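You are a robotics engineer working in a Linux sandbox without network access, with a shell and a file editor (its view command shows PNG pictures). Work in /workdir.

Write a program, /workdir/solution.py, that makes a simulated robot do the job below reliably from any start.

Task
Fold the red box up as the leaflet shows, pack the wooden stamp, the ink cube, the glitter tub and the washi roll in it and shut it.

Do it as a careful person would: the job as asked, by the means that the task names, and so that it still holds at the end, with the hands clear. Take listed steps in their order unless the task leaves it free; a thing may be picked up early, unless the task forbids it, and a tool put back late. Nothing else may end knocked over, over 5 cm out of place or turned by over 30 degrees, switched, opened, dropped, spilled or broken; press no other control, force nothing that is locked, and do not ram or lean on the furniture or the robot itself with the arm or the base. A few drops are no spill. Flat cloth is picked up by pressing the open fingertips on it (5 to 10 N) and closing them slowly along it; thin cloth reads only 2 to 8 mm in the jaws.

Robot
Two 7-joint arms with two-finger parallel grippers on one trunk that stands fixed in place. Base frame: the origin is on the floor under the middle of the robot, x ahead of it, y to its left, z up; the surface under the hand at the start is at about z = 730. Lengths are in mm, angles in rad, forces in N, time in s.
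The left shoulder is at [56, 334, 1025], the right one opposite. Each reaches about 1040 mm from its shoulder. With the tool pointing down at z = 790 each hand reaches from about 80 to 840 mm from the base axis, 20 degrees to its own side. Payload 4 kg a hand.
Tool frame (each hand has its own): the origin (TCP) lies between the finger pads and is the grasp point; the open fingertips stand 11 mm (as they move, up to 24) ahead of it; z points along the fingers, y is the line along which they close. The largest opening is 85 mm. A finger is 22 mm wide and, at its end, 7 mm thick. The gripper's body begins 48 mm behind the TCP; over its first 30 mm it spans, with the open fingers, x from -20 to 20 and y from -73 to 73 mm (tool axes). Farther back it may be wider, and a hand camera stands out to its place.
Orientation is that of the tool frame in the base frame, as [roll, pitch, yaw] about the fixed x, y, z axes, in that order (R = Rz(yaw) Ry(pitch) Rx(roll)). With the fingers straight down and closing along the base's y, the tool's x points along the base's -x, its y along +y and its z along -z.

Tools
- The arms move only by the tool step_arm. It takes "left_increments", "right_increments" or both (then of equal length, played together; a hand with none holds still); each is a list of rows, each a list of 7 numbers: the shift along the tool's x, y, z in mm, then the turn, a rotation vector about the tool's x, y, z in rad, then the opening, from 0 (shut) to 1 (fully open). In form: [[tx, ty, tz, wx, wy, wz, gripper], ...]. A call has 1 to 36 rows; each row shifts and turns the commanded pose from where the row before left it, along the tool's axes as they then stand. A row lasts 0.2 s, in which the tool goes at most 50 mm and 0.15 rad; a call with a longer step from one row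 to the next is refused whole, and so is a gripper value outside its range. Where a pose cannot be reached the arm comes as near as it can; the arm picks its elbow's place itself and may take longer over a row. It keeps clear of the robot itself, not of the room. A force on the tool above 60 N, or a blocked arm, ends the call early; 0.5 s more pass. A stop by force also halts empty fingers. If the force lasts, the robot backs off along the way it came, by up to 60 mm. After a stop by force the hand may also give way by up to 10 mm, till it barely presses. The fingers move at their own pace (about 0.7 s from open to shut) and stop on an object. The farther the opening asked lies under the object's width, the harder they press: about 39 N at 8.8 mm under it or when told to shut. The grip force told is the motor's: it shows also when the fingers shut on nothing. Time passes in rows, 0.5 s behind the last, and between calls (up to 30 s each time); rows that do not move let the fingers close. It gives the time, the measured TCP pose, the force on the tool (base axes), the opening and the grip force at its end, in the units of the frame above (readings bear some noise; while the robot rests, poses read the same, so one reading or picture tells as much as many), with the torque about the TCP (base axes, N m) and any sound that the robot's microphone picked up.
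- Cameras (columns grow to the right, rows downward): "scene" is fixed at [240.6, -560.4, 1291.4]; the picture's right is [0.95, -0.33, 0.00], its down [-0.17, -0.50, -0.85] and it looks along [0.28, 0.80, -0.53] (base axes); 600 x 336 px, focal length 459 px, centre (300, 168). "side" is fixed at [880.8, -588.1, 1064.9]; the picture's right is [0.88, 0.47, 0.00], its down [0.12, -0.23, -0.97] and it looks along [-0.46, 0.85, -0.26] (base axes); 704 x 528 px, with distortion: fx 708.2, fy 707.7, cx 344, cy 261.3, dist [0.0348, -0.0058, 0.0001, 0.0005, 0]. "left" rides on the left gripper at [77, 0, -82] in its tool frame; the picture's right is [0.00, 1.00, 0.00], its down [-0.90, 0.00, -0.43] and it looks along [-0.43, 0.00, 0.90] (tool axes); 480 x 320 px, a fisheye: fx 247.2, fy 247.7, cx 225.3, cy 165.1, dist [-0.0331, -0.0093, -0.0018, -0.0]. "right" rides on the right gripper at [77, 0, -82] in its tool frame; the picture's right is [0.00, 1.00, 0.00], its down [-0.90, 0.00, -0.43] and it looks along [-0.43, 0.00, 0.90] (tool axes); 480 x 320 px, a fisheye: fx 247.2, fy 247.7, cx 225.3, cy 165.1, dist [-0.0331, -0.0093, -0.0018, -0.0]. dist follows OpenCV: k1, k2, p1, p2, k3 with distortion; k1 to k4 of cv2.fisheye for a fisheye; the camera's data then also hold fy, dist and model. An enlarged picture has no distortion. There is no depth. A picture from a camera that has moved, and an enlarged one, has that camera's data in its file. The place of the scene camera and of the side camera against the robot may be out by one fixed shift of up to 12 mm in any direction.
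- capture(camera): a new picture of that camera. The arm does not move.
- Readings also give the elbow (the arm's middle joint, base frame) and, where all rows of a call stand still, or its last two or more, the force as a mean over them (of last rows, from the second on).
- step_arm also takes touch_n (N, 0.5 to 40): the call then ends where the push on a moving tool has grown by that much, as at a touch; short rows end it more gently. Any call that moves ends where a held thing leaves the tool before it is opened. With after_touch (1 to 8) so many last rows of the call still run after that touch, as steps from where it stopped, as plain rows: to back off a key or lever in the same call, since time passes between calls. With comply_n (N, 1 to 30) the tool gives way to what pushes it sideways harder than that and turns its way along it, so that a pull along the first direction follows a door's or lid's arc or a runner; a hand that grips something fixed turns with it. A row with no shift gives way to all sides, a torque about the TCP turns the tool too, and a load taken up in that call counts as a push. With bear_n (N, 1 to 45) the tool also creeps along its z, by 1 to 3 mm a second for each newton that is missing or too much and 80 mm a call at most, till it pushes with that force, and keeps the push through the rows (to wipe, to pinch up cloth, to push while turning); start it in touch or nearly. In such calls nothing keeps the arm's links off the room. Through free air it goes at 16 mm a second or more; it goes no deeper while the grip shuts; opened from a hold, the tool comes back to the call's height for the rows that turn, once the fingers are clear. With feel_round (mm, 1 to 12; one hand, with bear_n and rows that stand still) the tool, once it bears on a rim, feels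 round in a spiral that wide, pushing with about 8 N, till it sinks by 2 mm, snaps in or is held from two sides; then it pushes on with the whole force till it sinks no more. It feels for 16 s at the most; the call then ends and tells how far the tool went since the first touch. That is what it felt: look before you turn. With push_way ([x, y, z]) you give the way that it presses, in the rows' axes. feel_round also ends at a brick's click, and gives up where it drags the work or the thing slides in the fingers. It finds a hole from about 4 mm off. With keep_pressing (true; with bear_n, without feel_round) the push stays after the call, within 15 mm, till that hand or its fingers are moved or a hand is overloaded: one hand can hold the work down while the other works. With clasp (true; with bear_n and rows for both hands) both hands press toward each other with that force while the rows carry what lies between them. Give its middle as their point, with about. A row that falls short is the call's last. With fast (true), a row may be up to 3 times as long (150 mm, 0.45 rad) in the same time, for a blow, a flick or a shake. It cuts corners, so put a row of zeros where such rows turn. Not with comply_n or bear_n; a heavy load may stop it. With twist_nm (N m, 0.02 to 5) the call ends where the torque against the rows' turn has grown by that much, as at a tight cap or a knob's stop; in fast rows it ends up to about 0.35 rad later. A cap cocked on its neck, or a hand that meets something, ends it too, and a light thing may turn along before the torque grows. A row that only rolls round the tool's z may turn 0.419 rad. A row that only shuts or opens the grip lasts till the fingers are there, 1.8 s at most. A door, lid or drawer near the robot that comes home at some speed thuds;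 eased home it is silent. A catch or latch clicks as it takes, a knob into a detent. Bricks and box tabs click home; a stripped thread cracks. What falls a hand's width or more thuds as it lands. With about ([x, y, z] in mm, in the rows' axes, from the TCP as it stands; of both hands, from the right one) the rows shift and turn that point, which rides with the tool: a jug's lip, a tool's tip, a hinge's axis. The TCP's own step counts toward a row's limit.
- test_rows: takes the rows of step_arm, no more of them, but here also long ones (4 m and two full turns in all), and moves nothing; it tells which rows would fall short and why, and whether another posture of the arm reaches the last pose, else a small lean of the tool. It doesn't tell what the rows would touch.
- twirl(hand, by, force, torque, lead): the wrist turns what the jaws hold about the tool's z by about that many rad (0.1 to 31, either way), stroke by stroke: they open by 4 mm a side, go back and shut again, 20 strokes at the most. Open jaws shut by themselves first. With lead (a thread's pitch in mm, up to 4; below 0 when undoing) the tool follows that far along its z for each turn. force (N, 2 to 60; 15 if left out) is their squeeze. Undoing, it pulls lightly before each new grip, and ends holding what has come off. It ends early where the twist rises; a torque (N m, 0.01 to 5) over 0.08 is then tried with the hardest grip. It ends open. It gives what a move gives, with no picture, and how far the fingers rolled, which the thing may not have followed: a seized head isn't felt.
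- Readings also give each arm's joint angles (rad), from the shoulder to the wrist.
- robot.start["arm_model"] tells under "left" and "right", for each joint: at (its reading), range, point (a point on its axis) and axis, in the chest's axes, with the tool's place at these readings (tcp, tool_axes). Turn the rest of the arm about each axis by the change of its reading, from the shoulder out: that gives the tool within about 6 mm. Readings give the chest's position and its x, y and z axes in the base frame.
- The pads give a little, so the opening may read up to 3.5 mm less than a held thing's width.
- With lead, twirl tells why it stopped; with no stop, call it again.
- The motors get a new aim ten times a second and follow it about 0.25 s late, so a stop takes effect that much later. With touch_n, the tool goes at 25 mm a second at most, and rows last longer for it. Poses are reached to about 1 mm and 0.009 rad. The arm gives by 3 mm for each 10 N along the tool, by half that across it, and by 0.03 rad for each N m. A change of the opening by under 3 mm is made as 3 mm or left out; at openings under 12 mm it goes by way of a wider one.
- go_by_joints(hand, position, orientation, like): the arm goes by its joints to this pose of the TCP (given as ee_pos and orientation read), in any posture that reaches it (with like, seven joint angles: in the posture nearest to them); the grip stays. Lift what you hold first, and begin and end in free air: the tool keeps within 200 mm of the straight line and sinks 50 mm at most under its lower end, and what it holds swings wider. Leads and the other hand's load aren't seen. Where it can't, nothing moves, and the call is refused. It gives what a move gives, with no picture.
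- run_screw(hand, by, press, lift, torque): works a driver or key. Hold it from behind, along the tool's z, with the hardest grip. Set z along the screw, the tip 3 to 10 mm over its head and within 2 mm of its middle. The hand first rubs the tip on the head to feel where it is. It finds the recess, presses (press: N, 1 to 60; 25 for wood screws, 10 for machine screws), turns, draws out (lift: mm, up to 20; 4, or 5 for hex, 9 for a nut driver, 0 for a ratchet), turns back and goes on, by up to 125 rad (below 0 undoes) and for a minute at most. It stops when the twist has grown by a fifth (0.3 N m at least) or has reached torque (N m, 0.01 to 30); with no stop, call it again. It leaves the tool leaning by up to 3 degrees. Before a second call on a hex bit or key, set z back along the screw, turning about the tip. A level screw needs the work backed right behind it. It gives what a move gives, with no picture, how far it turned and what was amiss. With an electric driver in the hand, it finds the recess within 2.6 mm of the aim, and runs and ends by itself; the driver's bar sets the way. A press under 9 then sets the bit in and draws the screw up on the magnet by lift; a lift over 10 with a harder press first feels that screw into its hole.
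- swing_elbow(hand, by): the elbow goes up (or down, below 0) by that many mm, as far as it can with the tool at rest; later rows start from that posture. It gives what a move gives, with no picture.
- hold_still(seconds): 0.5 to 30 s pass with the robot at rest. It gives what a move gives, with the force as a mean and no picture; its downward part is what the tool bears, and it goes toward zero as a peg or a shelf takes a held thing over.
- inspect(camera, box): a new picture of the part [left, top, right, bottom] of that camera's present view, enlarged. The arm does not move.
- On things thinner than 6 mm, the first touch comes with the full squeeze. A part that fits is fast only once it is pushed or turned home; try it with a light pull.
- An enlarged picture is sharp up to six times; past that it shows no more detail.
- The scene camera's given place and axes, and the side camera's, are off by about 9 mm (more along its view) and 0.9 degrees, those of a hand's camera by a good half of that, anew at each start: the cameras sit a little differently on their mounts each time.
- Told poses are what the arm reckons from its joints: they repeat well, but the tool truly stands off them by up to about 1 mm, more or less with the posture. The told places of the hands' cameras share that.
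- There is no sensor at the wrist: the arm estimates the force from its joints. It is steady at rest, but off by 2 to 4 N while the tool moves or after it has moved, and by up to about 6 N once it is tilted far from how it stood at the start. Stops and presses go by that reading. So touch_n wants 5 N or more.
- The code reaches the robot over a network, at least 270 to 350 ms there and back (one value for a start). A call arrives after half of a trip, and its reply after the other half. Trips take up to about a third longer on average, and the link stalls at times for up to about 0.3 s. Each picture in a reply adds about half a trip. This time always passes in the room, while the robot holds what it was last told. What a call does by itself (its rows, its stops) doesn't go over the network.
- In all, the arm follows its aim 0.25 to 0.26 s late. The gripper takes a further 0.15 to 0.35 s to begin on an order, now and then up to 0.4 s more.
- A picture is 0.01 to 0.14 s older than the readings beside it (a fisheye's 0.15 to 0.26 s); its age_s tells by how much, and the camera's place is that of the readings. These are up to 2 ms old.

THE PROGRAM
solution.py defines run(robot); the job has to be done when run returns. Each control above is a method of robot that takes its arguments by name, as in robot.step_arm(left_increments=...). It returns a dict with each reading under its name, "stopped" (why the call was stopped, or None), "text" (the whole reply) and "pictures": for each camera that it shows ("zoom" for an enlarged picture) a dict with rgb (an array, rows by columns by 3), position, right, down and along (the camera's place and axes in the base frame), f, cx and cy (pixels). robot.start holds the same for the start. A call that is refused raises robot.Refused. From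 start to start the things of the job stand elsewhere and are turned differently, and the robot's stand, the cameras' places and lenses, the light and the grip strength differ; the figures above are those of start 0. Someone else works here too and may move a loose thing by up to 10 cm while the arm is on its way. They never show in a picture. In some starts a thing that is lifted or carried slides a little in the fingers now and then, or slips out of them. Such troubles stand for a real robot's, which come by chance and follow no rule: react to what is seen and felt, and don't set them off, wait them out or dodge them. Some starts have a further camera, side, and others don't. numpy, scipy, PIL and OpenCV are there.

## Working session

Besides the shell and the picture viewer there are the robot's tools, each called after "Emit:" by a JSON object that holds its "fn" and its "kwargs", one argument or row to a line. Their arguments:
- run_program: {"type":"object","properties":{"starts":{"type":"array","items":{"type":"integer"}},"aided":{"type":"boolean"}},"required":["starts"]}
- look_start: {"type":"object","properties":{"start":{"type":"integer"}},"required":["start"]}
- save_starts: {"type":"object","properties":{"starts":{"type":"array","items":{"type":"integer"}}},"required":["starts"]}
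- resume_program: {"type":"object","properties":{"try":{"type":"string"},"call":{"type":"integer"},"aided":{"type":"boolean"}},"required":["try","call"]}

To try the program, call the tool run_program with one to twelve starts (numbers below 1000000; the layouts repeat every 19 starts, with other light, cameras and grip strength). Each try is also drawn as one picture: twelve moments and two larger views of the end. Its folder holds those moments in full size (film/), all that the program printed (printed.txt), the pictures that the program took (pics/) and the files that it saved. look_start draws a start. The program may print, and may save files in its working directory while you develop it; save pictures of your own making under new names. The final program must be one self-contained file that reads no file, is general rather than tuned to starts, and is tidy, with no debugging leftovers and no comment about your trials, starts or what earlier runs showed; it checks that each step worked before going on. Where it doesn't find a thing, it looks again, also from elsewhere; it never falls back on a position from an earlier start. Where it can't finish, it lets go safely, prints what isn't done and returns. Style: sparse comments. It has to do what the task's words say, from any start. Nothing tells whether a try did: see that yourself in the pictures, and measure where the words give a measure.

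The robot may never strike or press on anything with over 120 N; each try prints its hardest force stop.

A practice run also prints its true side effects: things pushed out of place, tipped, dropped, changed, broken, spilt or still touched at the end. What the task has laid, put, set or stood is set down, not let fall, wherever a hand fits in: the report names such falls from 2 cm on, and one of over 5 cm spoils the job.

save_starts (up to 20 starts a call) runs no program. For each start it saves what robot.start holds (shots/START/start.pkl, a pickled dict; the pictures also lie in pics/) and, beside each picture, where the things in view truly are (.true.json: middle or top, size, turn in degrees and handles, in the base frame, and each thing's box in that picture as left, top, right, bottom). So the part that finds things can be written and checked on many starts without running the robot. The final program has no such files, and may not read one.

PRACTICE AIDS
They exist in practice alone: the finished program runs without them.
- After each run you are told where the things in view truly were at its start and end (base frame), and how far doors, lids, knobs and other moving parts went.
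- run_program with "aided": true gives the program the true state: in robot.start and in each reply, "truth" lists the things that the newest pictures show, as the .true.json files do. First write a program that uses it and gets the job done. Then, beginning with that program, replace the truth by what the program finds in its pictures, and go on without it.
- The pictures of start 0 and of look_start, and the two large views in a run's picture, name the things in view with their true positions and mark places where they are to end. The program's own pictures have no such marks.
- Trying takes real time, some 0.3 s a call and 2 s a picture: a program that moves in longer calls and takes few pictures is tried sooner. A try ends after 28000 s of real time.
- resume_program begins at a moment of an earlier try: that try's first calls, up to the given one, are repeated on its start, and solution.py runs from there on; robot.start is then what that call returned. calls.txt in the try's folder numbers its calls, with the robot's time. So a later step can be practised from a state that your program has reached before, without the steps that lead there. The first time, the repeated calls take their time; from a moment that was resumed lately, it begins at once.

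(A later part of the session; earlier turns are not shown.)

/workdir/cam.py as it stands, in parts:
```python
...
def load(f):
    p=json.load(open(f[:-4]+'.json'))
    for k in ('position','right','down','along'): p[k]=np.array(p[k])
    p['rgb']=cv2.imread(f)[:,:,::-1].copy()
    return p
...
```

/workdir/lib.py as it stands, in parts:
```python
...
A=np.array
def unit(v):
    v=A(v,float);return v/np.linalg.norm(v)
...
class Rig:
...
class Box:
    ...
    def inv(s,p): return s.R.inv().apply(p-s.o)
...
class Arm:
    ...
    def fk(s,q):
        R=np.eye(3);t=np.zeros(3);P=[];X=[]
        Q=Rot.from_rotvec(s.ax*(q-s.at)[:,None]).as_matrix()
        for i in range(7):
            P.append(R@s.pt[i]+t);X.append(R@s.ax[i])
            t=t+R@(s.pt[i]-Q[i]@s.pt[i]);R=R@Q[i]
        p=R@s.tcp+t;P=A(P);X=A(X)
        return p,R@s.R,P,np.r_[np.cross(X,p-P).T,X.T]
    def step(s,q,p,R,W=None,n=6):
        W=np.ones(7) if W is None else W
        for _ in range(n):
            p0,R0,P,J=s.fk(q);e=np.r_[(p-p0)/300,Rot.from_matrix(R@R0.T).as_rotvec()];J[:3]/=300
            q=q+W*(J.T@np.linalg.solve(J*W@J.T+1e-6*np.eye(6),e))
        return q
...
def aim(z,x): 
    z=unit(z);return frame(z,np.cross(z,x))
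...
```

```bash
cd /workdir && ls && cat mk.sh && cat lib.py && cat f1.py && cat e.py
```

```text
arm.py
cam.py
e.py
f1.py
lib.py
mk.sh
mont.py
pics
runs
shots
show.py
solution.py
start0
v
cat lib.py $@ > solution.py
import numpy as np, json, cv2
from scipy.spatial.transform import Rotation as Rot
np.set_printoptions(precision=1,suppress=True,linewidth=200)
A=np.array
def unit(v):
    v=A(v,float);return v/np.linalg.norm(v)
def frame(z,y):
    z=unit(z);y=A(y,float);y=unit(y-z*(y@z));return Rot.from_matrix(np.c_[np.cross(y,z),y,z])
DOWN=frame([0,0,-1],[0,1,0])
class Rig:
    def __init__(s,robot):
        s.robot=robot;s.r=robot.start;s.cmd={}
        for h in ('left','right'):
            s.cmd[h]=(*s.pose(h),min(1,s.r[h+'_grip_width']/85))
        s.truth={}
    def pose(s,h): return A(s.r[h+'_ee_pos']),Rot.from_euler('xyz',s.r[h+'_orientation'])
    def force(s,h): return A(s.r[h+'_contact_force'])
    def play(s,paths,**kw):
        n=max(len(v) for v in paths.values())
        paths={h:v+[v[-1]]*(n-len(v)) for h,v in paths.items()}
        for i in range(0,n,36):
            args={}
            for h,v in paths.items():
                p,R,_=s.cmd[h];rows=[]
                for q,Q,g in v[i:i+36]:
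                    rows.append([float(x) for x in [*R.inv().apply(q-p),*(R.inv()*Q).as_rotvec(),g]]);p,R=q,Q
                args[h+'_increments']=rows;s.cmd[h]=(p,R,g)
            s.r=s.robot.step_arm(**args,**kw)
            t=s.r['text'].split('clock:')[0].strip()
            if t or (s.r['stopped'] and 'as was asked' not in s.r['stopped']): print('  !',s.r['stopped'],t)
            if s.r['stopped']:
                for h in paths: s.cmd[h]=(*s.pose(h),s.cmd[h][2])
                return s.r['stopped']
    def line(s,a,b,step=40,turn=.13):
        (p,R,g),(q,Q,k)=a,b;rv=(R.inv()*Q).as_rotvec()
        n=int(max(np.linalg.norm(q-p)/step,np.linalg.norm(rv)/turn))+1
        return [(p+(q-p)*i/n,R*Rot.from_rotvec(rv*i/n),k) for i in range(1,n+1)]
    def path(s,h,pts,step=40):
        out=[];a=s.cmd[h]
        for b in pts:
            b=(A(b[0],float),b[1],b[2]);out+=s.line(a,b,step);a=b
        return out
    def go(s,h,p,R=None,g=None,step=40,**kw):
        c=s.cmd[h]
        return s.play({h:s.path(h,[(p,c[1] if R is None else R,c[2] if g is None else g)],step)},**kw)
    def by(s,h,d,**kw): return s.go(h,s.cmd[h][0]+A(d,float),**kw)
    def say(s,tag='',hs=('left','right')):
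        print(tag,'t=%.1f'%s.r['clock'],*[f"{h[0]}: p={s.pose(h)[0]} e={s.pose(h)[0]-s.cmd[h][0]} F={s.force(h)} w={s.r[h+'_grip_width']}" for h in hs])
    def look(s,cam,box=None):
        r=s.robot.inspect(camera=cam,box=box) if box else s.robot.capture(camera=cam)
        s.truth.update({t['name']:t for t in r.get('truth',[])})
        s.last={t['name']:t for t in r.get('truth',[])}
        return r['pictures']['zoom' if box else cam]
    def angles(s,cam='scene'):
        s.look(cam);b=s.last.get('red box',{})
        print('   box',b.get('centre'),b.get('yaw'),b.get('tilt'),{n[8:]:t['now'] for n,t in s.last.items() if abs(t.get('now',0))>.3})
class Box:
    def __init__(s,x,y,yaw):
        s.o=A([x,y,730.]);s.R=Rot.from_euler('z',yaw,degrees=True)
    def p(s,*v): return s.o+s.R.apply(A(v,float).ravel())
    def d(s,*v): return s.R.apply(A(v,float).ravel())
    def inv(s,p): return s.R.inv().apply(p-s.o)
def truebox(T):
    b=T['red box'];P=[];W=[]
    M={'lid flap':(0,272.4),'inner wall':(0,-150.2),'lid':(0,186.3),'wall top':(0,-123),'front wall':(0,-95.4),'back wall':(0,95.6)}
    P=[(0,0)];W=[b['centre'][:2]]
    for n,v in M.items():
        if 'red box '+n in T: P.append(v);W.append(T['red box '+n]['centre'][:2])
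    P=A(P)@[1,1j];W=A(W)@[1,1j]
    r=np.sum((W-W.mean())*np.conj(P-P.mean()));r/=abs(r);o=W.mean()-r*P.mean()
    return Box(o.real,o.imag,np.degrees(np.angle(r)))
def tip(p,R,g=0): return (A(p,float)-R.apply([0,0,23.6]),R,g)
def sync(g):
    for h in g.cmd:
        g.cmd[h]=(*g.pose(h),g.cmd[h][2])

def press(g,h,f):
    g.play({h:[g.cmd[h]]*3},bear_n=f,keep_pressing=True,push_way=[float(x) for x in g.cmd[h][1].inv().apply([0,0,-1])]);print(g.r['text'].split('stops so far')[-1][-300:] if 0 else '',end='')
    g.cmd[h]=(*g.pose(h),g.cmd[h][2])
class Arm:
    def __init__(s,start,h):
        m=start['arm_model'][h];C=A(start['chest axes']).T;o=A(start['chest position'])
        s.at=A(m['at']);s.lim=A(m['range']);s.pt=A(m['point'])@C.T+o;s.ax=A(m['axis'])@C.T
        s.ax/=np.linalg.norm(s.ax,axis=1)[:,None]
        s.tcp=C@m['tcp']+o;s.R=Rot.from_matrix(C@A(m['tool_axes']).T).as_matrix()
    def fk(s,q):
        R=np.eye(3);t=np.zeros(3);P=[];X=[]
        Q=Rot.from_rotvec(s.ax*(q-s.at)[:,None]).as_matrix()
        for i in range(7):
            P.append(R@s.pt[i]+t);X.append(R@s.ax[i])
            t=t+R@(s.pt[i]-Q[i]@s.pt[i]);R=R@Q[i]
        p=R@s.tcp+t;P=A(P);X=A(X)
        return p,R@s.R,P,np.r_[np.cross(X,p-P).T,X.T]
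    def step(s,q,p,R,W=None,n=6):
        W=np.ones(7) if W is None else W
        for _ in range(n):
            p0,R0,P,J=s.fk(q);e=np.r_[(p-p0)/300,Rot.from_matrix(R@R0.T).as_rotvec()];J[:3]/=300
            q=q+W*(J.T@np.linalg.solve(J*W@J.T+1e-6*np.eye(6),e))
        return q
    def follow(s,q,p,R,W=None):
        p0,R0,_,_=s.fk(q);rv=Rot.from_matrix(R0.T@R).as_rotvec()
        for t in np.linspace(0,1,21)[1:]:
            q=s.step(q,p0+(p-p0)*t,R0@Rot.from_rotvec(rv*t).as_matrix(),W,3)
        return q
def reach(w): return 23.8-57.15+np.sqrt(57.15**2-(w/2-6.3)**2)
def aim(z,x): 
    z=unit(z);return frame(z,np.cross(z,x))
def tipw(p,R,w=0): return (A(p,float)-R.apply([0,0,reach(w)]),R,w/85)
def tippos(g,h,cmd=False):
    p,R=g.cmd[h][:2] if cmd else g.pose(h)
    return p+R.apply([0,0,reach(g.r[h+'_grip_width'])])
def joints(g,h): return A(g.r[h+'_joint angles'])
def by_joints(g,h,pose,like):
    g.r=g.robot.go_by_joints(hand=h,position=[float(x) for x in pose[0]],orientation=[float(x) for x in pose[1].as_euler('xyz')],like=[float(x) for x in like])
    if g.r['stopped']: print('  !',g.r['stopped'])
    g.cmd[h]=(pose[0],pose[1],g.cmd[h][2])
def gettrue(g):
    T={}
    for c in ('scene','left','right'):
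        g.look(c);T.update(g.last)
        if 'red box' in T and sum('red box '+n in T for n in ('lid flap','lid','back wall','inner wall'))>=2: break
    T={n:t for n,t in T.items() if n=='red box' or t['centre'][2]<733 if 'centre' in t} if 0 else {n:t for n,t in T.items() if 'centre' in t and (n=='red box' or t['centre'][2]<733.5)}
    if len([n for n in T if n[8:] in ('lid flap','inner wall','lid','wall top','front wall','back wall')])==0:
        b=T['red box'];return Box(*b['centre'][:2],b['yaw'])
    return truebox(T)
rad=np.radians
def fold_side(g,B,s,to=113):
    w,h=('right','left') if s>0 else ('left','right')
    RW=aim([0,0,-1],B.d(s,0,0));RH=aim(B.d(s*np.sin(.17),0,-np.cos(.17)),B.d(-s,0,0))
    g.play({w:g.path(w,[tipw(B.p(s*146,0,70),RW),tipw(B.p(s*146,0,8),RW)]),h:g.path(h,[tipw(B.p(-s*42,0,75),RH,85),tipw(B.p(-s*42,0,12),RH,85)])})
    g.by(w,[0,0,-12],step=2,touch_n=5);z=B.inv(tippos(g,w))[2]
    g.by(h,[0,0,-12],step=2,touch_n=5);h0=g.pose(h)[0]
    press(g,h,35);g.say('hold')
    g.go(w,*tipw(B.p(s*(140.5-9),0,z),RW),step=4);g.say('pre')
    c=B.inv(tippos(g,w))-[s*11,0,0];pre=s*(B.inv(tippos(g,w))-B.inv(tippos(g,w,1)))[0];print(c,pre,B.R.inv().apply(g.pose(h)[0]-h0))
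    h1=g.pose(h)[0]
    def at(a):
        r=48-np.interp(a,[0,30,70,120],[pre,pre,4.5,3.5]);t=np.interp(a,[0,10,120],[0,2,2]);a=rad(a)
        return tipw(B.p(c[0]+s*(11+r*np.cos(a)-t*np.sin(a)-48),0,z+r*np.sin(a)+t*np.cos(a)+1.3*(1-np.cos(a))),RW)
    for a0,a1 in ((0,60),(60,90),(90,to)):
        g.play({w:[at(a) for a in np.linspace(a0,a1,int((a1-a0)/6)+1)]});g.say(str(a1));print(B.inv(tippos(g,w)),B.R.inv().apply(g.pose(h)[0]-h1));g.angles()
    g.play({w:g.path(w,[(at(85)[0]+[0,0,8],RW,0),(at(85)[0]+[0,0,30],RW,0)],6)});g.angles()
    g.by(h,[0,0,10],step=4);g.by(h,[0,0,60]);g.say('up');sync(g)
def run(robot):
    g=Rig(robot)
    B=truebox({t['name']:t for t in robot.start['truth']})
    by_joints(g,'left',(B.p(-42,-60,180),aim([0,0,-1],B.d(-1,0,0))),[0.3,0.6,0,1.9,0,.6,0]);print(g.r['left_joint angles'],g.r['left_elbow']);g.say()
    g.go('right',B.p(146,30,150))
    fold_side(g,B,1)
    B=gettrue(g);print(B.o,B.R.as_euler('xyz',True))
    fold_side(g,B,-1)
    B=gettrue(g);print(B.o,B.R.as_euler('xyz',True))
    g.angles();print(g.r['left_joint angles'],g.r['left_elbow'],g.r['right_joint angles'])
```

```bash
cd /workdir && cat cam.py && ls runs && ls shots/2 shots/2/pics && cat shots/2/pics/*scene*.true.json | head -150
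```

```text
import json,cv2,numpy as np
def load(f):
    p=json.load(open(f[:-4]+'.json'))
    for k in ('position','right','down','along'): p[k]=np.array(p[k])
    p['rgb']=cv2.imread(f)[:,:,::-1].copy()
    return p
def project(p,X):
    d=np.asarray(X,float)-p['position']
    x,y,z=d@p['right'],d@p['down'],d@p['along']
    m=p.get('model');k=p.get('dist')
    if m=='fisheye':
        r=np.hypot(x,y)+1e-9;th=np.arctan2(r,z);t=th*(1+k[0]*th**2+k[1]*th**4+k[2]*th**6+k[3]*th**8)
        u,v=t*x/r,t*y/r
    else:
        u,v=x/z,y/z
        if k is not None:
            r2=u*u+v*v;s=1+k[0]*r2+k[1]*r2**2+k[4]*r2**3
            u,v=u*s+2*k[2]*u*v+k[3]*(r2+2*u*u),v*s+k[2]*(r2+2*v*v)+2*k[3]*u*v
    return np.stack([p['cx']+p['f']*u,p['cy']+p.get('fy',p['f'])*v],-1)
def ortho(p,c,yaw,xr,yr,z,s=3):
    xs=np.arange(xr[0],xr[1],1/s);ys=np.arange(yr[1],yr[0],-1/s)
    X,Y=np.meshgrid(xs,ys);a=np.radians(yaw)
    W=np.stack([c[0]+X*np.cos(a)-Y*np.sin(a),c[1]+X*np.sin(a)+Y*np.cos(a),0*X+z],-1)
    uv=project(p,W).astype(np.float32)-0.5
    return cv2.remap(p['rgb'],uv[...,0],uv[...,1],cv2.INTER_CUBIC)
002_start0
003_start0
004_start0
005_start2
006_start2
007_start2
008_start0
009_start2
010_start2
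011_start2
012_start2
shots/2:
pics
start.pkl

shots/2/pics:
000_left.json
000_left.png
000_left.true.json
000_right.json
000_right.png
000_right.true.json
000_scene.json
000_scene.png
000_scene.true.json
000_side.json
000_side.png
000_side.true.json
{"time_s": 0.0, "things": [{"name": "red box", "centre": [473.0, 32.0, 732.0], "size": [163.0, 143.0, 3.0], "yaw": 177.0, "tilt": 0, "foot_top_z": [730.0, 733.0], "box": [233, 166, 321, 225]}, {"name": "wooden stamp", "centre": [677.0, -115.0, 740.0], "size": [36.0, 46.0, 21.0], "yaw": 57.0, "tilt": 0, "foot_top_z": [730.0, 751.0], "box": [379, 210, 406, 234]}, {"name": "red box inside", "top": [473.0, 30.0, 733.0], "size": [136.0, 106.0], "yaw": 177.0}, {"name": "ink cube", "centre": [658.0, 8.0, 739.0], "size": [34.0, 34.0, 19.0], "yaw": -166.0, "tilt": 0, "foot_top_z": [730.0, 749.0], "box": [349, 173, 371, 192]}, {"name": "glitter tub", "centre": [653.0, 254.0, 741.0], "size": [40.0, 40.0, 22.0], "yaw": 74.0, "tilt": 0, "foot_top_z": [730.0, 752.0]}, {"name": "washi roll", "centre": [725.0, 47.0, 740.0], "size": [42.0, 42.0, 20.0], "yaw": 58.0, "tilt": 0, "foot_top_z": [730.0, 750.0], "box": [371, 156, 391, 175]}, {"name": "red box left lid wing", "centre": [558.0, -162.0, 731.0], "handles": [[571.0, -174.0, 731.0]], "moves": "turns", "axis": [-0.05, -1.0, 0.0], "pivot": [540.0, -158.0, 731.0], "now": 0.0, "shut_open": [90.0, 0.0], "box": [326, 232, 363, 285]}, {"name": "red box lid", "centre": [463.0, -154.0, 731.0], "moves": "turns", "axis": [-1.0, 0.05, 0.0], "pivot": [467.0, -88.0, 731.0], "now": 0.1, "shut_open": [90.0, 0.0], "box": [246, 230, 346, 308]}, {"name": "red box lid flap", "centre": [459.0, -240.0, 731.0], "handles": [[458.0, -253.0, 731.0]], "moves": "turns", "axis": [-1.0, 0.05, 0.0], "pivot": [460.0, -221.0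, 731.0], "now": -0.0, "shut_open": [90.0, 0.0], "box": [260, 289, 343, 328]}, {"name": "red box back wall", "centre": [468.0, -64.0, 732.0], "moves": "turns", "axis": [-1.0, 0.05, 0.0], "pivot": [469.0, -40.0, 732.0], "now": -0.1, "shut_open": [90.0, 0.0], "box": [241, 212, 327, 245]}, {"name": "red box left back ear", "centre": [573.0, -69.0, 732.0], "handles": [[563.0, -89.0, 732.0]], "moves": "turns", "axis": [-1.0, 0.05, 0.0], "pivot": [575.0, -42.0, 732.0], "now": -0.0, "shut_open": [90.0, 0.0], "box": [322, 207, 347, 232]}, {"name": "red box right lid wing", "centre": [368.0, -153.0, 731.0], "handles": [[354.0, -163.0, 731.0]], "moves": "turns", "axis": [0.05, 1.0, 0.0], "pivot": [386.0, -151.0, 731.0], "now": 0.0, "shut_open": [90.0, 0.0], "box": [229, 247, 257, 304]}, {"name": "red box inner wall", "centre": [480.0, 182.0, 732.0], "handles": [[481.0, 197.0, 732.0]], "moves": "turns", "axis": [1.0, -0.05, 0.0], "pivot": [479.0, 158.0, 732.0], "now": 0.0, "shut_open": [90.0, 0.0], "box": [231, 140, 298, 161]}, {"name": "red box wall top", "centre": [479.0, 155.0, 732.0], "moves": "turns", "axis": [1.0, -0.05, 0.0], "pivot": [479.0, 151.0, 732.0], "now": 0.0, "shut_open": [90.0, 0.0], "box": [232, 152, 298, 163]}, {"name": "red box front wall", "centre": [477.0, 127.0, 732.0], "moves": "turns", "axis": [1.0, -0.05, 0.0], "pivot": [476.0, 103.0, 732.0], "now": -0.0, "shut_open": [90.0, 0.0], "box": [230, 153, 304, 177]}, {"name": "red box right back ear", "centre": [363.0, -58.0, 732.0], "handles": [[366.0, -79.0, 732.0]], "moves": "turns", "axis": [-1.0, 0.05, 0.0], "pivot": [363.0, -31.0, 732.0], "now": -0.0, "shut_open": [90.0, 0.0], "box": [218, 225, 243, 250]}]}
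```

View /workdir/shots/2/pics/000_scene.png

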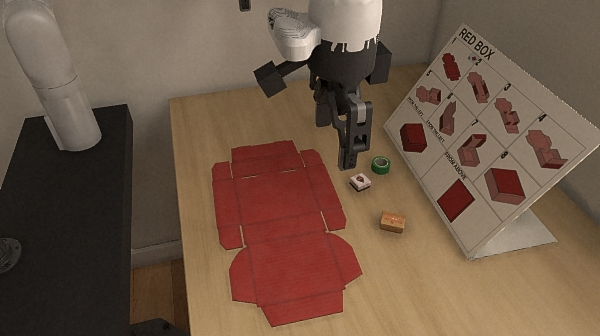

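```bash
cd /workdir && ls v runs/012_start2 runs/012_start2/pics runs/012_start2/film && cat runs/012_start2/printed.txt && cat runs/012_start2/calls.txt && cat mont.py
```

```text
runs/012_start2:
calls.txt
film
film.png
pics
printed.txt
solution.py

runs/012_start2/film:
00_0s.png
01_17s.png
02_22s.png
03_29s.png
04_32s.png
05_37s.png
06_44s.png
07_50s.png
08_54s.png
09_59s.png
10_62s.png
11_62s.png

runs/012_start2/pics:
000_left.json
000_left.png
000_right.json
000_right.png
000_scene.json
000_scene.png
000_side.json
000_side.png
012_scene.json
012_scene.png
014_scene.json
014_scene.png
016_scene.json
016_scene.png
018_scene.json
018_scene.png
021_scene.json
021_scene.png
030_scene.json
030_scene.png
032_scene.json
032_scene.png
034_scene.json
034_scene.png
036_scene.json
036_scene.png
039_scene.json
039_scene.png
040_scene.json
040_scene.png

v:
a.png
b.png
[0.501, 0.609, 0.033, 1.461, -0.023, 1.073, -0.412] [274.0, 219.0, 1370.3]
 t=10.3 l: p=[517.8  89.9 909.7] e=[ 0.2  0.2 -0.3] F=[0.9 0.  0.9] w=85.1 r: p=[ 509.8 -188.7 1042.2] e=[ 0.  -0.1  0. ] F=[ 0.5  1.4 -0.6] w=85.1
hold t=20.4 l: p=[516.7  29.2 745.3] e=[0. 0. 0.] F=[-9.   4.5 30.1] w=85.6 r: p=[326.1  39.8 754.1] e=[-0.3  0.   0.2] F=[1.7 0.9 0.6] w=0.0
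pre t=22.0 l: p=[519.7  27.4 745.3] e=[ 3.  -1.8  0. ] F=[-6.1  4.3 33.6] w=86.0 r: p=[336.3  38.6 754.3] e=[-5.   0.1  0.4] F=[-7.1  0.8  2. ] w=0.0
[125.6   0.2   0.8] 5.141164136157016 [-3.2  2.5 -1.4]
60 t=25.1 l: p=[520.4  27.2 745. ] e=[ 3.7 -2.  -0.3] F=[-4.7  2.1 34.4] w=86.0 r: p=[363.8  37.4 793.8] e=[-0.4  0.   0.7] F=[ 0.8  1.7 -1.2] w=0.0
[108.9  -0.   40.3] [-0.7  0.2 -0.3]
   box [477.0, 30.0, 731.0] 177.0 0 {}
90 t=28.4 l: p=[520.5  27.1 745. ] e=[ 3.8 -2.1 -0.3] F=[-4.5  2.  34.2] w=86.0 r: p=[386.  36. 799.] e=[-0.1 -0.3 -0.1] F=[0.7 1.  0.5] w=0.0
[86.6  0.3 45.5] [-0.8  0.3 -0.3]
   box [477.0, 30.0, 731.0] 177.0 0 {}
113 t=31.2 l: p=[520.6  27.1 745. ] e=[ 3.9 -2.1 -0.3] F=[-4.3  1.6 34.3] w=86.0 r: p=[398.5  35.6 798.2] e=[-4.7  0.2  2.4] F=[ 1.3  0.3 -0.4] w=0.0
[74.1  0.  44.7] [-0.9  0.3 -0.3]
   box [477.0, 30.0, 731.0] 177.0 0 {}
   box [477.0, 29.0, 731.0] 177.0 0 {}
up t=37.1 l: p=[517.3  29.8 794.7] e=[  0.6   0.6 -20.6] F=[ 1.6  0.2 -0.9] w=85.1 r: p=[377.6  36.2 819.8] e=[-4.7 -0.3 -9.1] F=[-0.1  0.1 -0.2] w=0.0
[476.   30.1 730. ] [  0.    0.  177.5]
hold t=45.3 l: p=[620.9  23.9 755.3] e=[-0.3 -0.1  0.3] F=[ 0.1 -0.8  0.6] w=0.0 r: p=[432.3  33.6 744.6] e=[0. 0. 0.] F=[-5.5 -5.  31.2] w=85.6
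pre t=46.9 l: p=[615.7  24.1 759.5] e=[ 8.3 -0.3  4.5] F=[12.7 -1.7 -1.4] w=0.0 r: p=[432.4  33.8 744.5] e=[ 0.1  0.2 -0.1] F=[-6.4 -5.5 35.2] w=85.6
[-129.3    0.     6.1] 8.846302127915777 [-0.2 -0.8 -0.9]
60 t=50.0 l: p=[592.   25.1 797.7] e=[ 4.2 -0.1  4.3] F=[ 7.9 -0.8  2.7] w=0.0 r: p=[432.4  34.  744.5] e=[ 0.1  0.4 -0.1] F=[-6.4 -5.3 35.3] w=85.6
[-116.4   -0.    44.3] [ 0.  -0.2  0. ]
   box [476.0, 30.0, 731.0] 177.0 0 {'left side': 58.6}
90 t=53.2 l: p=[567.2  26.2 799.8] e=[ 0.9  0.  -0.4] F=[ 1.6 -0.2  0.6] w=0.0 r: p=[432.6  34.2 744.5] e=[ 0.3  0.6 -0.1] F=[-6.2 -5.1 35. ] w=85.6
[-91.3  -0.1  46.3] [-0.2 -0.4  0. ]
   box [476.0, 31.0, 731.0] 178.0 0 {'left side': 28.4}
113 t=55.3 l: p=[548.7  26.8 797. ] e=[-0.4 -0.1  0.1] F=[ 2.1  0.5 -0.2] w=0.0 r: p=[432.7  34.3 744.5] e=[ 0.4  0.7 -0.1] F=[-6.  -4.9 35.4] w=85.6
[-72.8   0.1  43.5] [-0.3 -0.5  0. ]
   box [476.0, 31.0, 731.0] 178.0 0 {'left side': 28.4}
   box [477.0, 31.0, 731.0] 178.0 0 {'left side': 28.4}
up t=61.3 l: p=[570.5  25.8 829.4] e=[ 0.4 -0.2 -0.6] F=[1.4 0.1 0.6] w=0.0 r: p=[432.   32.8 796.4] e=[ -0.3  -0.8 -18.2] F=[ 1.5  1.5 -1.8] w=85.1
[477.   30.8 730. ] [  0.    0.  177.7]
   box [477.0, 31.0, 732.0] 178.0 0 {'left side': 28.4}
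[0.557, 0.869, 0.042, 1.225, -0.035, 1.047, -0.468] [336.0, 164.2, 1296.1] [0.824, 0.728, -0.038, 1.7, 0.274, 0.625, 2.033]
1 10.3 s go_by_joints
2 12.8 s step_arm
3 14.6 s step_arm
4 16.7 s step_arm
5 19.0 s step_arm
6 20.4 s step_arm
7 22.0 s step_arm
8 25.1 s step_arm
9 25.4 s capture
10 28.4 s step_arm
11 28.8 s capture
12 31.2 s step_arm
13 31.5 s capture
14 33.9 s step_arm
15 34.2 s capture
16 35.8 s step_arm
17 37.1 s step_arm
18 37.5 s capture
19 39.5 s step_arm
20 41.5 s step_arm
21 43.9 s step_arm
22 45.3 s step_arm
23 46.9 s step_arm
24 50.0 s step_arm
25 50.3 s capture
26 53.2 s step_arm
27 53.5 s capture
28 55.3 s step_arm
29 55.6 s capture
30 58.2 s step_arm
31 58.5 s capture
32 60.1 s step_arm
33 61.3 s step_arm
34 61.6 s capture
35 62.1 s capture
import cv2,numpy as np,sys
def mont(files,cols,out,scale=1.0):
    ims=[cv2.imread(f) if isinstance(f,str) else f for f in files]
    h=max(i.shape[0] for i in ims);w=max(i.shape[1] for i in ims)
    rows=(len(ims)+cols-1)//cols
    M=np.zeros((rows*h,cols*w,3),np.uint8)
    for k,i in enumerate(ims):
        M[k//cols*h:k//cols*h+i.shape[0],k%cols*w:k%cols*w+i.shape[1]]=i
    if scale!=1: M=cv2.resize(M,None,fx=scale,fy=scale,interpolation=cv2.INTER_AREA if scale<1 else cv2.INTER_CUBIC)
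    cv2.imwrite(out,M)
if __name__=='__main__':
    mont(sys.argv[4:],int(sys.argv[2]),sys.argv[1],float(sys.argv[3]))
```

```bash
cd /workdir && cat > e.py <<'EOF'
def run(robot):
    g=Rig(robot)
    print(robot.start.keys())
    R=g.cmd['right'][1]
    for d in ([10,0,0],[20,0,0],[40,0,0],[0,0,40]):
        r=robot.test_rows(right_increments=[[*map(float,R.inv().apply(d)),0,0,0,0]])
        print(d,r['text'][:700])
    r=robot.step_arm(right_increments=[[*map(float,R.inv().apply([5,0,0])),0,0,0,0]]*6)
    print(r['text'])
EOF
sh mk.sh e.py; python3 -c "
import pickle;s=pickle.load(open('shots/2/start.pkl','rb'));m=s['arm_model']['right'];print(m['range'],m['point'],m['tcp'])"
```

```text
[[-3.05433, 3.05433], [-2.19911, 2.19911], [-3.05433, 3.05433], [0.03491, 2.53073], [-3.05433, 3.05433], [-2.04204, 2.04204], [-3.05433, 3.05433]] [[60.0, -330.0, -128.4], [58.9, -335.3, 0.0], [161.3, -362.4, 181.9], [261.8, -378.4, 366.1], [425.1, -251.3, 340.9], [509.7, -189.0, 326.9], [509.8, -188.8, 159.4]] [509.9, -188.7, 17.4]
```

Emit:
{"fn": "resume_program", "kwargs": {
  "try": "012_start2",
  "call": 10
}}

```text
start 2: the program ran to its end; ended at 32 s after 5 calls; force stops 0; side effects: kitbox is still touched; picture: runs/013_start2/film.png
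truly, at the start (base frame, mm): red box middle [473.0, 32.0, 732.0], turned 177.0 degrees; wooden stamp middle [677.0, -115.0, 740.0], turned 57.0 degrees; red box inside top [473.0, 30.0, 733.0], turned 177.0 degrees; ink cube middle [658.0, 8.0, 739.0], turned -166.0 degrees; glitter tub middle [653.0, 254.0, 741.0], turned 74.0 degrees; washi roll middle [725.0, 47.0, 740.0], turned 58.0 degrees; red box left lid wing middle [558.0, -162.0, 731.0], turned to 0.0 degrees (shut 90.0, open 0.0); red box lid middle [463.0, -154.0, 731.0], turned to 0.1 degrees (shut 90.0, open 0.0); red box lid flap middle [459.0, -240.0, 731.0], turned to -0.0 degrees (shut 90.0, open 0.0); red box back wall middle [468.0, -64.0, 732.0], turned to -0.1 degrees (shut 90.0, open 0.0); red box left back ear middle [573.0, -69.0, 732.0], turned to -0.0 degrees (shut 90.0, open 0.0); red box right lid wing middle [368.0, -153.0, 731.0], turned to 0.0 degrees (shut 90.0, open 0.0); red box inner wall middle [480.0, 182.0, 732.0], turned to 0.0 degrees (shut 90.0, open 0.0); red box wall top middle [479.0, 155.0, 732.0], turned to 0.0 degrees (shut 90.0, open 0.0); red box front wall middle [477.0, 127.0, 732.0], turned to -0.0 degrees (shut 90.0, open 0.0); red box right back ear middle [363.0, -58.0, 732.0], turned to -0.0 degrees (shut 90.0, open 0.0)
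truly, at the end (base frame, mm): red box middle [477.0, 30.0, 731.0], turned 177.0 degrees; wooden stamp middle [677.0, -115.0, 740.0], turned 57.0 degrees; red box inside top [477.0, 28.0, 733.0], turned 177.0 degrees; ink cube middle [658.0, 8.0, 739.0], turned -166.0 degrees; glitter tub middle [653.0, 254.0, 741.0], turned 74.0 degrees; washi roll middle [725.0, 47.0, 740.0], turned 58.0 degrees; red box left side middle [583.0, 25.0, 732.0], turned to 0.0 degrees (shut 90.0, open 0.0); red box right side middle [372.0, 34.0, 732.0], turned to 0.2 degrees (shut 90.0, open 0.0); red box front wall middle [481.0, 125.0, 732.0], turned to 0.0 degrees (shut 90.0, open 0.0); red box back wall middle [473.0, -66.0, 732.0], turned to 0.0 degrees (shut 90.0, open 0.0); red box left back ear middle [578.0, -70.0, 732.0], turned to 0.0 degrees (shut 90.0, open 0.0); red box left front ear middle [587.0, 122.0, 732.0], turned to 0.0 degrees (shut 90.0, open 0.0); red box right front ear middle [376.0, 132.0, 732.0], turned to 0.0 degrees (shut 90.0, open 0.0); red box right back ear middle [368.0, -61.0, 732.0], turned to 0.0 degrees (shut 90.0, open 0.0); red box wall top middle [483.0, 153.0, 732.0], turned to -0.0 degrees (shut 90.0, open 0.0); red box inner wall middle [484.0, 180.0, 732.0], turned to -0.0 degrees (shut 90.0, open 0.0)
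truly, parts that move: red box left lid wing turns from 90 (shut) to 0 (open) degrees: 0 at the start, 0 to 0 on the way, 0 at the end; red box lid turns from 90 (shut) to 0 (open) degrees: 0.1 at the start, 0.1 to 0.1 on the way, 0.1 at the end; red box lid flap turns from 90 (shut) to 0 (open) degrees: -0 at the start, -0 to -0 on the way, -0 at the end; red box back wall turns from 90 (shut) to 0 (open) degrees: -0.1 at the start, -0.1 to -0 on the way, 0 at the end; red box left back ear turns from 90 (shut) to 0 (open) degrees: -0 at the start, -0 to -0 on the way, 0 at the end; red box right lid wing turns from 90 (shut) to 0 (open) degrees: 0 at the start, 0 to 0 on the way, 0 at the end; red box inner wall turns from 90 (shut) to 0 (open) degrees: 0 at the start, 0 to 0 on the way, -0 at the end; red box wall top turns from 90 (shut) to 0 (open) degrees: 0 at the start, 0 to 0 on the way, -0 at the end
dict_keys(['stopped', 'text', 'clock', 'left_ee_pos', 'left_orientation', 'left_contact_force', 'left_still pressing with', 'left_ft_torque', 'left_grip_width', 'left_grip_force', 'left_joint angles', 'left_elbow', 'right_ee_pos', 'right_orientation', 'right_contact_force', 'right_ft_torque', 'right_grip_width', 'right_grip_force', 'right_joint angles', 'right_elbow', "right joints allow a turn about the tool's z of", 'chest position', 'chest axes', 'pictures', 'arm_model'])
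[10, 0, 0] every row is in reach
[20, 0, 0] right hand would fall short: row 1 (row 1: the arm would meet the other arm; short by 19.0 mm and 0.0 rad; no clear posture reaches the last pose from here; it does with the tool turned by [0.192, 0.175, 0.0] rad about the base axes)
[40, 0, 0] right hand would fall short: row 1 (row 1: the arm would meet the other arm; short by 39.0 mm and 0.0 rad; no clear posture reaches the last pose from here; it does with the tool turned by [0.192, 0.175, 0.0] rad about the base axes)
[0, 0, 40] right hand would fall short: row 1 (row 1: the arm would meet the other arm; short by 39.0 mm and 0.0 rad; no clear posture reaches the last pose from here; it does with the tool turned by [0.192, 0.175, 0.0] rad about the base axes)
clock: 31.9
left_ee_pos: [520.7, 27.0, 745.0]
left_orientation: [-3.136, 0.143, -0.045]
left_contact_force: [-4.2, 1.8, 34.2]
left_still pressing with: 35
left_ft_torque: [0.41, -0.13, -0.05]
left_grip_width: 86.0
left_grip_force: 1.5
left_joint angles: [0.545, 0.991, 0.003, 1.286, -0.08, 0.995, -0.449]
left_elbow: [364.0, 152.0, 1255.3]
right_ee_pos: [395.7, 36.4, 799.4]
right_orientation: [-3.141, 0.004, 3.093]
right_contact_force: [0.4, 0.0, -0.7]
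right_ft_torque: [-0.05, 0.05, 0.12]
right_grip_width: 0.0
right_grip_force: 15.8
right_joint angles: [0.733, 0.742, -0.15, 1.651, 0.15, 0.759, 2.14]
right_elbow: [274.1, -145.1, 1336.1]
right hand out of reach, approached as far as the arm can: row 3 (row 3: the arm would meet the other arm; short by 5.0 mm and 0.0 rad)
right joints allow a turn about the tool's z of: [1.571, 0.0]
chest position: [-0.8, -0.0, 1024.8]
chest axes: [[1.0, 0.0, 0.0007], [0.0, 1.0, 0.0], [-0.0007, 0.0, 1.0]]
```

```bash
cd /workdir && cat > post.py <<'EOF'
import pickle
from lib import *
s=pickle.load(open('shots/2/start.pkl','rb'))
def solve(h,p,R,swing,q0):
    a=Arm(s,h);q=A(q0,float)
    q=a.step(q,A(p,float),R.as_matrix(),n=40)
    def sw(q):
        P=a.fk(q)[2];u=unit(P[5]-P[1]);e=P[3]-P[1];e-=u*(e@u);up=unit(A([0,0,1])-u*u[2]);out=np.cross(up,u)*(1 if h=='left' else -1)
        return np.degrees(np.arctan2(e@out,e@up))
    for i in range(200):
        J=a.fk(q)[3];n=np.linalg.svd(J)[2][-1]
        d=(sw(q+1e-3*n)-sw(q))/1e-3;q=q+n*np.clip((swing-sw(q))/d,-.05,.05);q=a.step(q,A(p,float),R.as_matrix(),n=3)
    return q,a.fk(q)[2][3]
if __name__=='__main__':
  np.set_printoptions(precision=2)
  for sw in (0,20,35,50):
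    print(sw,*solve('left',[500,110,930],aim([0,0,-1],[1,0,0]),sw,[.5,.6,0,1.5,0,1,-.4]),*solve('right',[420,-110,930],aim([0,0,-1],[-1,0,0]),sw,[.8,.7,0,1.7,.2,.6,2]),*solve('right',[500,-110,930],aim([0,0,-1],[1,0,0]),sw,[-.5,.6,0,1.5,0,1,.4]))
  for k in range(19):
    t=pickle.load(open(f'shots/{k}/start.pkl','rb'));print(k,t['left_joint angles'],t['right_joint angles'],t['chest position'])
EOF
python3 post.py
```

```text
0 [ 0.47  0.53  0.02  1.53 -0.01  1.08 -0.45] [ 252.85  237.   1386.81] [ 0.56  0.39  0.02  1.77 -0.01  0.98  2.61] [ 198.47 -249.42 1413.66] [ 0.47  0.53  0.02  1.52 -0.01  1.08 -0.45] [ 252.93 -237.05 1386.77]
20 [ 0.12  0.61 -0.57  1.51  0.35  1.13 -0.75] [ 295.91  309.01 1372.39] [ 0.06  0.49 -0.7   1.75  0.36  1.03  2.25] [ 253.72 -324.54 1398.13] [ 0.12  0.61 -0.57  1.51  0.35  1.13 -0.75] [ 296.   -309.02 1372.35]
35 [-0.06  0.72 -0.92  1.5   0.59  1.22 -0.95] [ 331.81  353.94 1344.95] [-0.13  0.63 -1.06  1.74  0.6   1.14  2.03] [ 299.26 -370.04 1368.51] [-0.06  0.72 -0.92  1.5   0.59  1.22 -0.95] [ 331.9  -353.93 1344.91]
50 [-0.16  0.85 -1.2   1.5   0.81  1.35 -1.11] [ 368.24  387.92 1305.19] [-0.22  0.79 -1.33  1.74  0.8   1.28  1.84] [ 345.14 -402.99 1325.49] [-0.16  0.85 -1.2   1.5   0.81  1.35 -1.11] [ 368.34 -387.89 1305.17]
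0 [-0.852, 0.644, -1.346, 1.417, 0.625, 1.56, 2.697] [0.396, 0.405, -0.278, 1.325, 0.11, 1.426, 2.473] [-0.1, -0.0, 1024.7]
1 [0.354, 0.614, 0.754, 1.414, -0.426, 1.279, -2.71] [0.161, 0.592, -0.485, 1.283, 0.271, 1.33, 2.503] [0.0, -0.3, 1024.9]
2 [-0.262, 0.3, -0.55, 1.485, 0.159, 1.398, 2.847] [-0.199, 0.527, -0.85, 1.347, 0.391, 1.436, 2.508] [-0.0, -0.1, 1024.6]
3 [0.134, 0.295, 0.442, 1.564, -0.129, 1.311, -2.817] [0.401, 0.408, -0.281, 1.299, 0.11, 1.449, 2.468] [0.1, 0.2, 1024.8]
4 [-0.632, 0.548, -1.04, 1.534, 0.48, 1.335, 2.681] [0.175, 0.618, -0.534, 1.211, 0.305, 1.389, 2.461] [-0.1, 0.1, 1024.7]
5 [0.555, 0.504, 1.04, 1.642, -0.454, 1.258, -2.567] [0.148, 0.639, -0.574, 1.264, 0.34, 1.333, 2.433] [-0.0, 0.0, 1024.7]
6 [0.012, 0.202, 0.421, 1.56, -0.086, 1.395, -2.726] [0.005, 0.49, 0.686, 1.496, -0.319, 1.267, -2.421] [-0.0, -0.0, 1024.8]
7 [0.761, 0.497, 1.185, 1.642, -0.471, 1.326, -2.642] [0.066, 0.595, -0.606, 1.312, 0.333, 1.335, 2.475] [-0.1, -0.1, 1024.9]
8 [0.59, 0.475, 1.107, 1.541, -0.428, 1.391, -2.592] [0.195, 0.607, -0.489, 1.21, 0.276, 1.389, 2.482] [-0.2, 0.1, 1024.7]
9 [-0.492, 0.466, -1.031, 1.484, 0.401, 1.419, 2.588] [-0.098, 0.588, -0.731, 1.461, 0.403, 1.246, 2.464] [-0.2, 0.0, 1024.9]
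10 [-2.21, -0.515, -1.525, 1.796, -0.524, 1.396, -2.351] [0.497, 0.475, -0.197, 1.384, 0.094, 1.292, 2.442] [0.2, -0.1, 1024.9]
11 [0.368, 0.433, 0.63, 1.532, -0.264, 1.262, -2.843] [0.12, 0.604, -0.52, 1.349, 0.3, 1.265, 2.487] [-0.1, -0.2, 1024.8]
12 [1.011, 0.374, 1.367, 1.642, -0.37, 1.429, -2.745] [0.6, 0.29, -0.178, 1.539, 0.056, 1.316, 2.358] [0.0, 0.1, 1024.8]
13 [-0.169, 0.321, -0.41, 1.635, 0.134, 1.211, 2.871] [-0.096, 0.541, -0.719, 1.386, 0.354, 1.346, 2.512] [-0.0, 0.0, 1024.9]
14 [0.653, 0.344, 1.021, 1.52, -0.295, 1.442, -2.761] [0.321, 0.408, -0.379, 1.335, 0.148, 1.424, 2.447] [0.1, 0.2, 1024.9]
15 [0.145, 0.166, 0.473, 1.609, -0.075, 1.386, -2.806] [0.799, 0.424, -0.035, 1.511, 0.016, 1.206, 2.306] [0.0, 0.0, 1024.7]
16 [-0.286, 0.396, -0.663, 1.583, 0.253, 1.25, 2.721] [-0.37, 0.499, -0.883, 1.581, 0.401, 1.251, 2.557] [0.1, -0.1, 1025.0]
17 [0.421, 0.731, 1.127, 1.37, -0.654, 1.436, -2.457] [-0.168, 0.571, -0.827, 1.421, 0.422, 1.333, 2.463] [0.0, 0.2, 1024.7]
18 [-0.103, 0.271, -0.653, 1.555, 0.166, 1.372, 2.578] [-0.372, 0.707, -0.946, 1.379, 0.571, 1.34, 2.557] [-0.0, -0.0, 1024.8]
```

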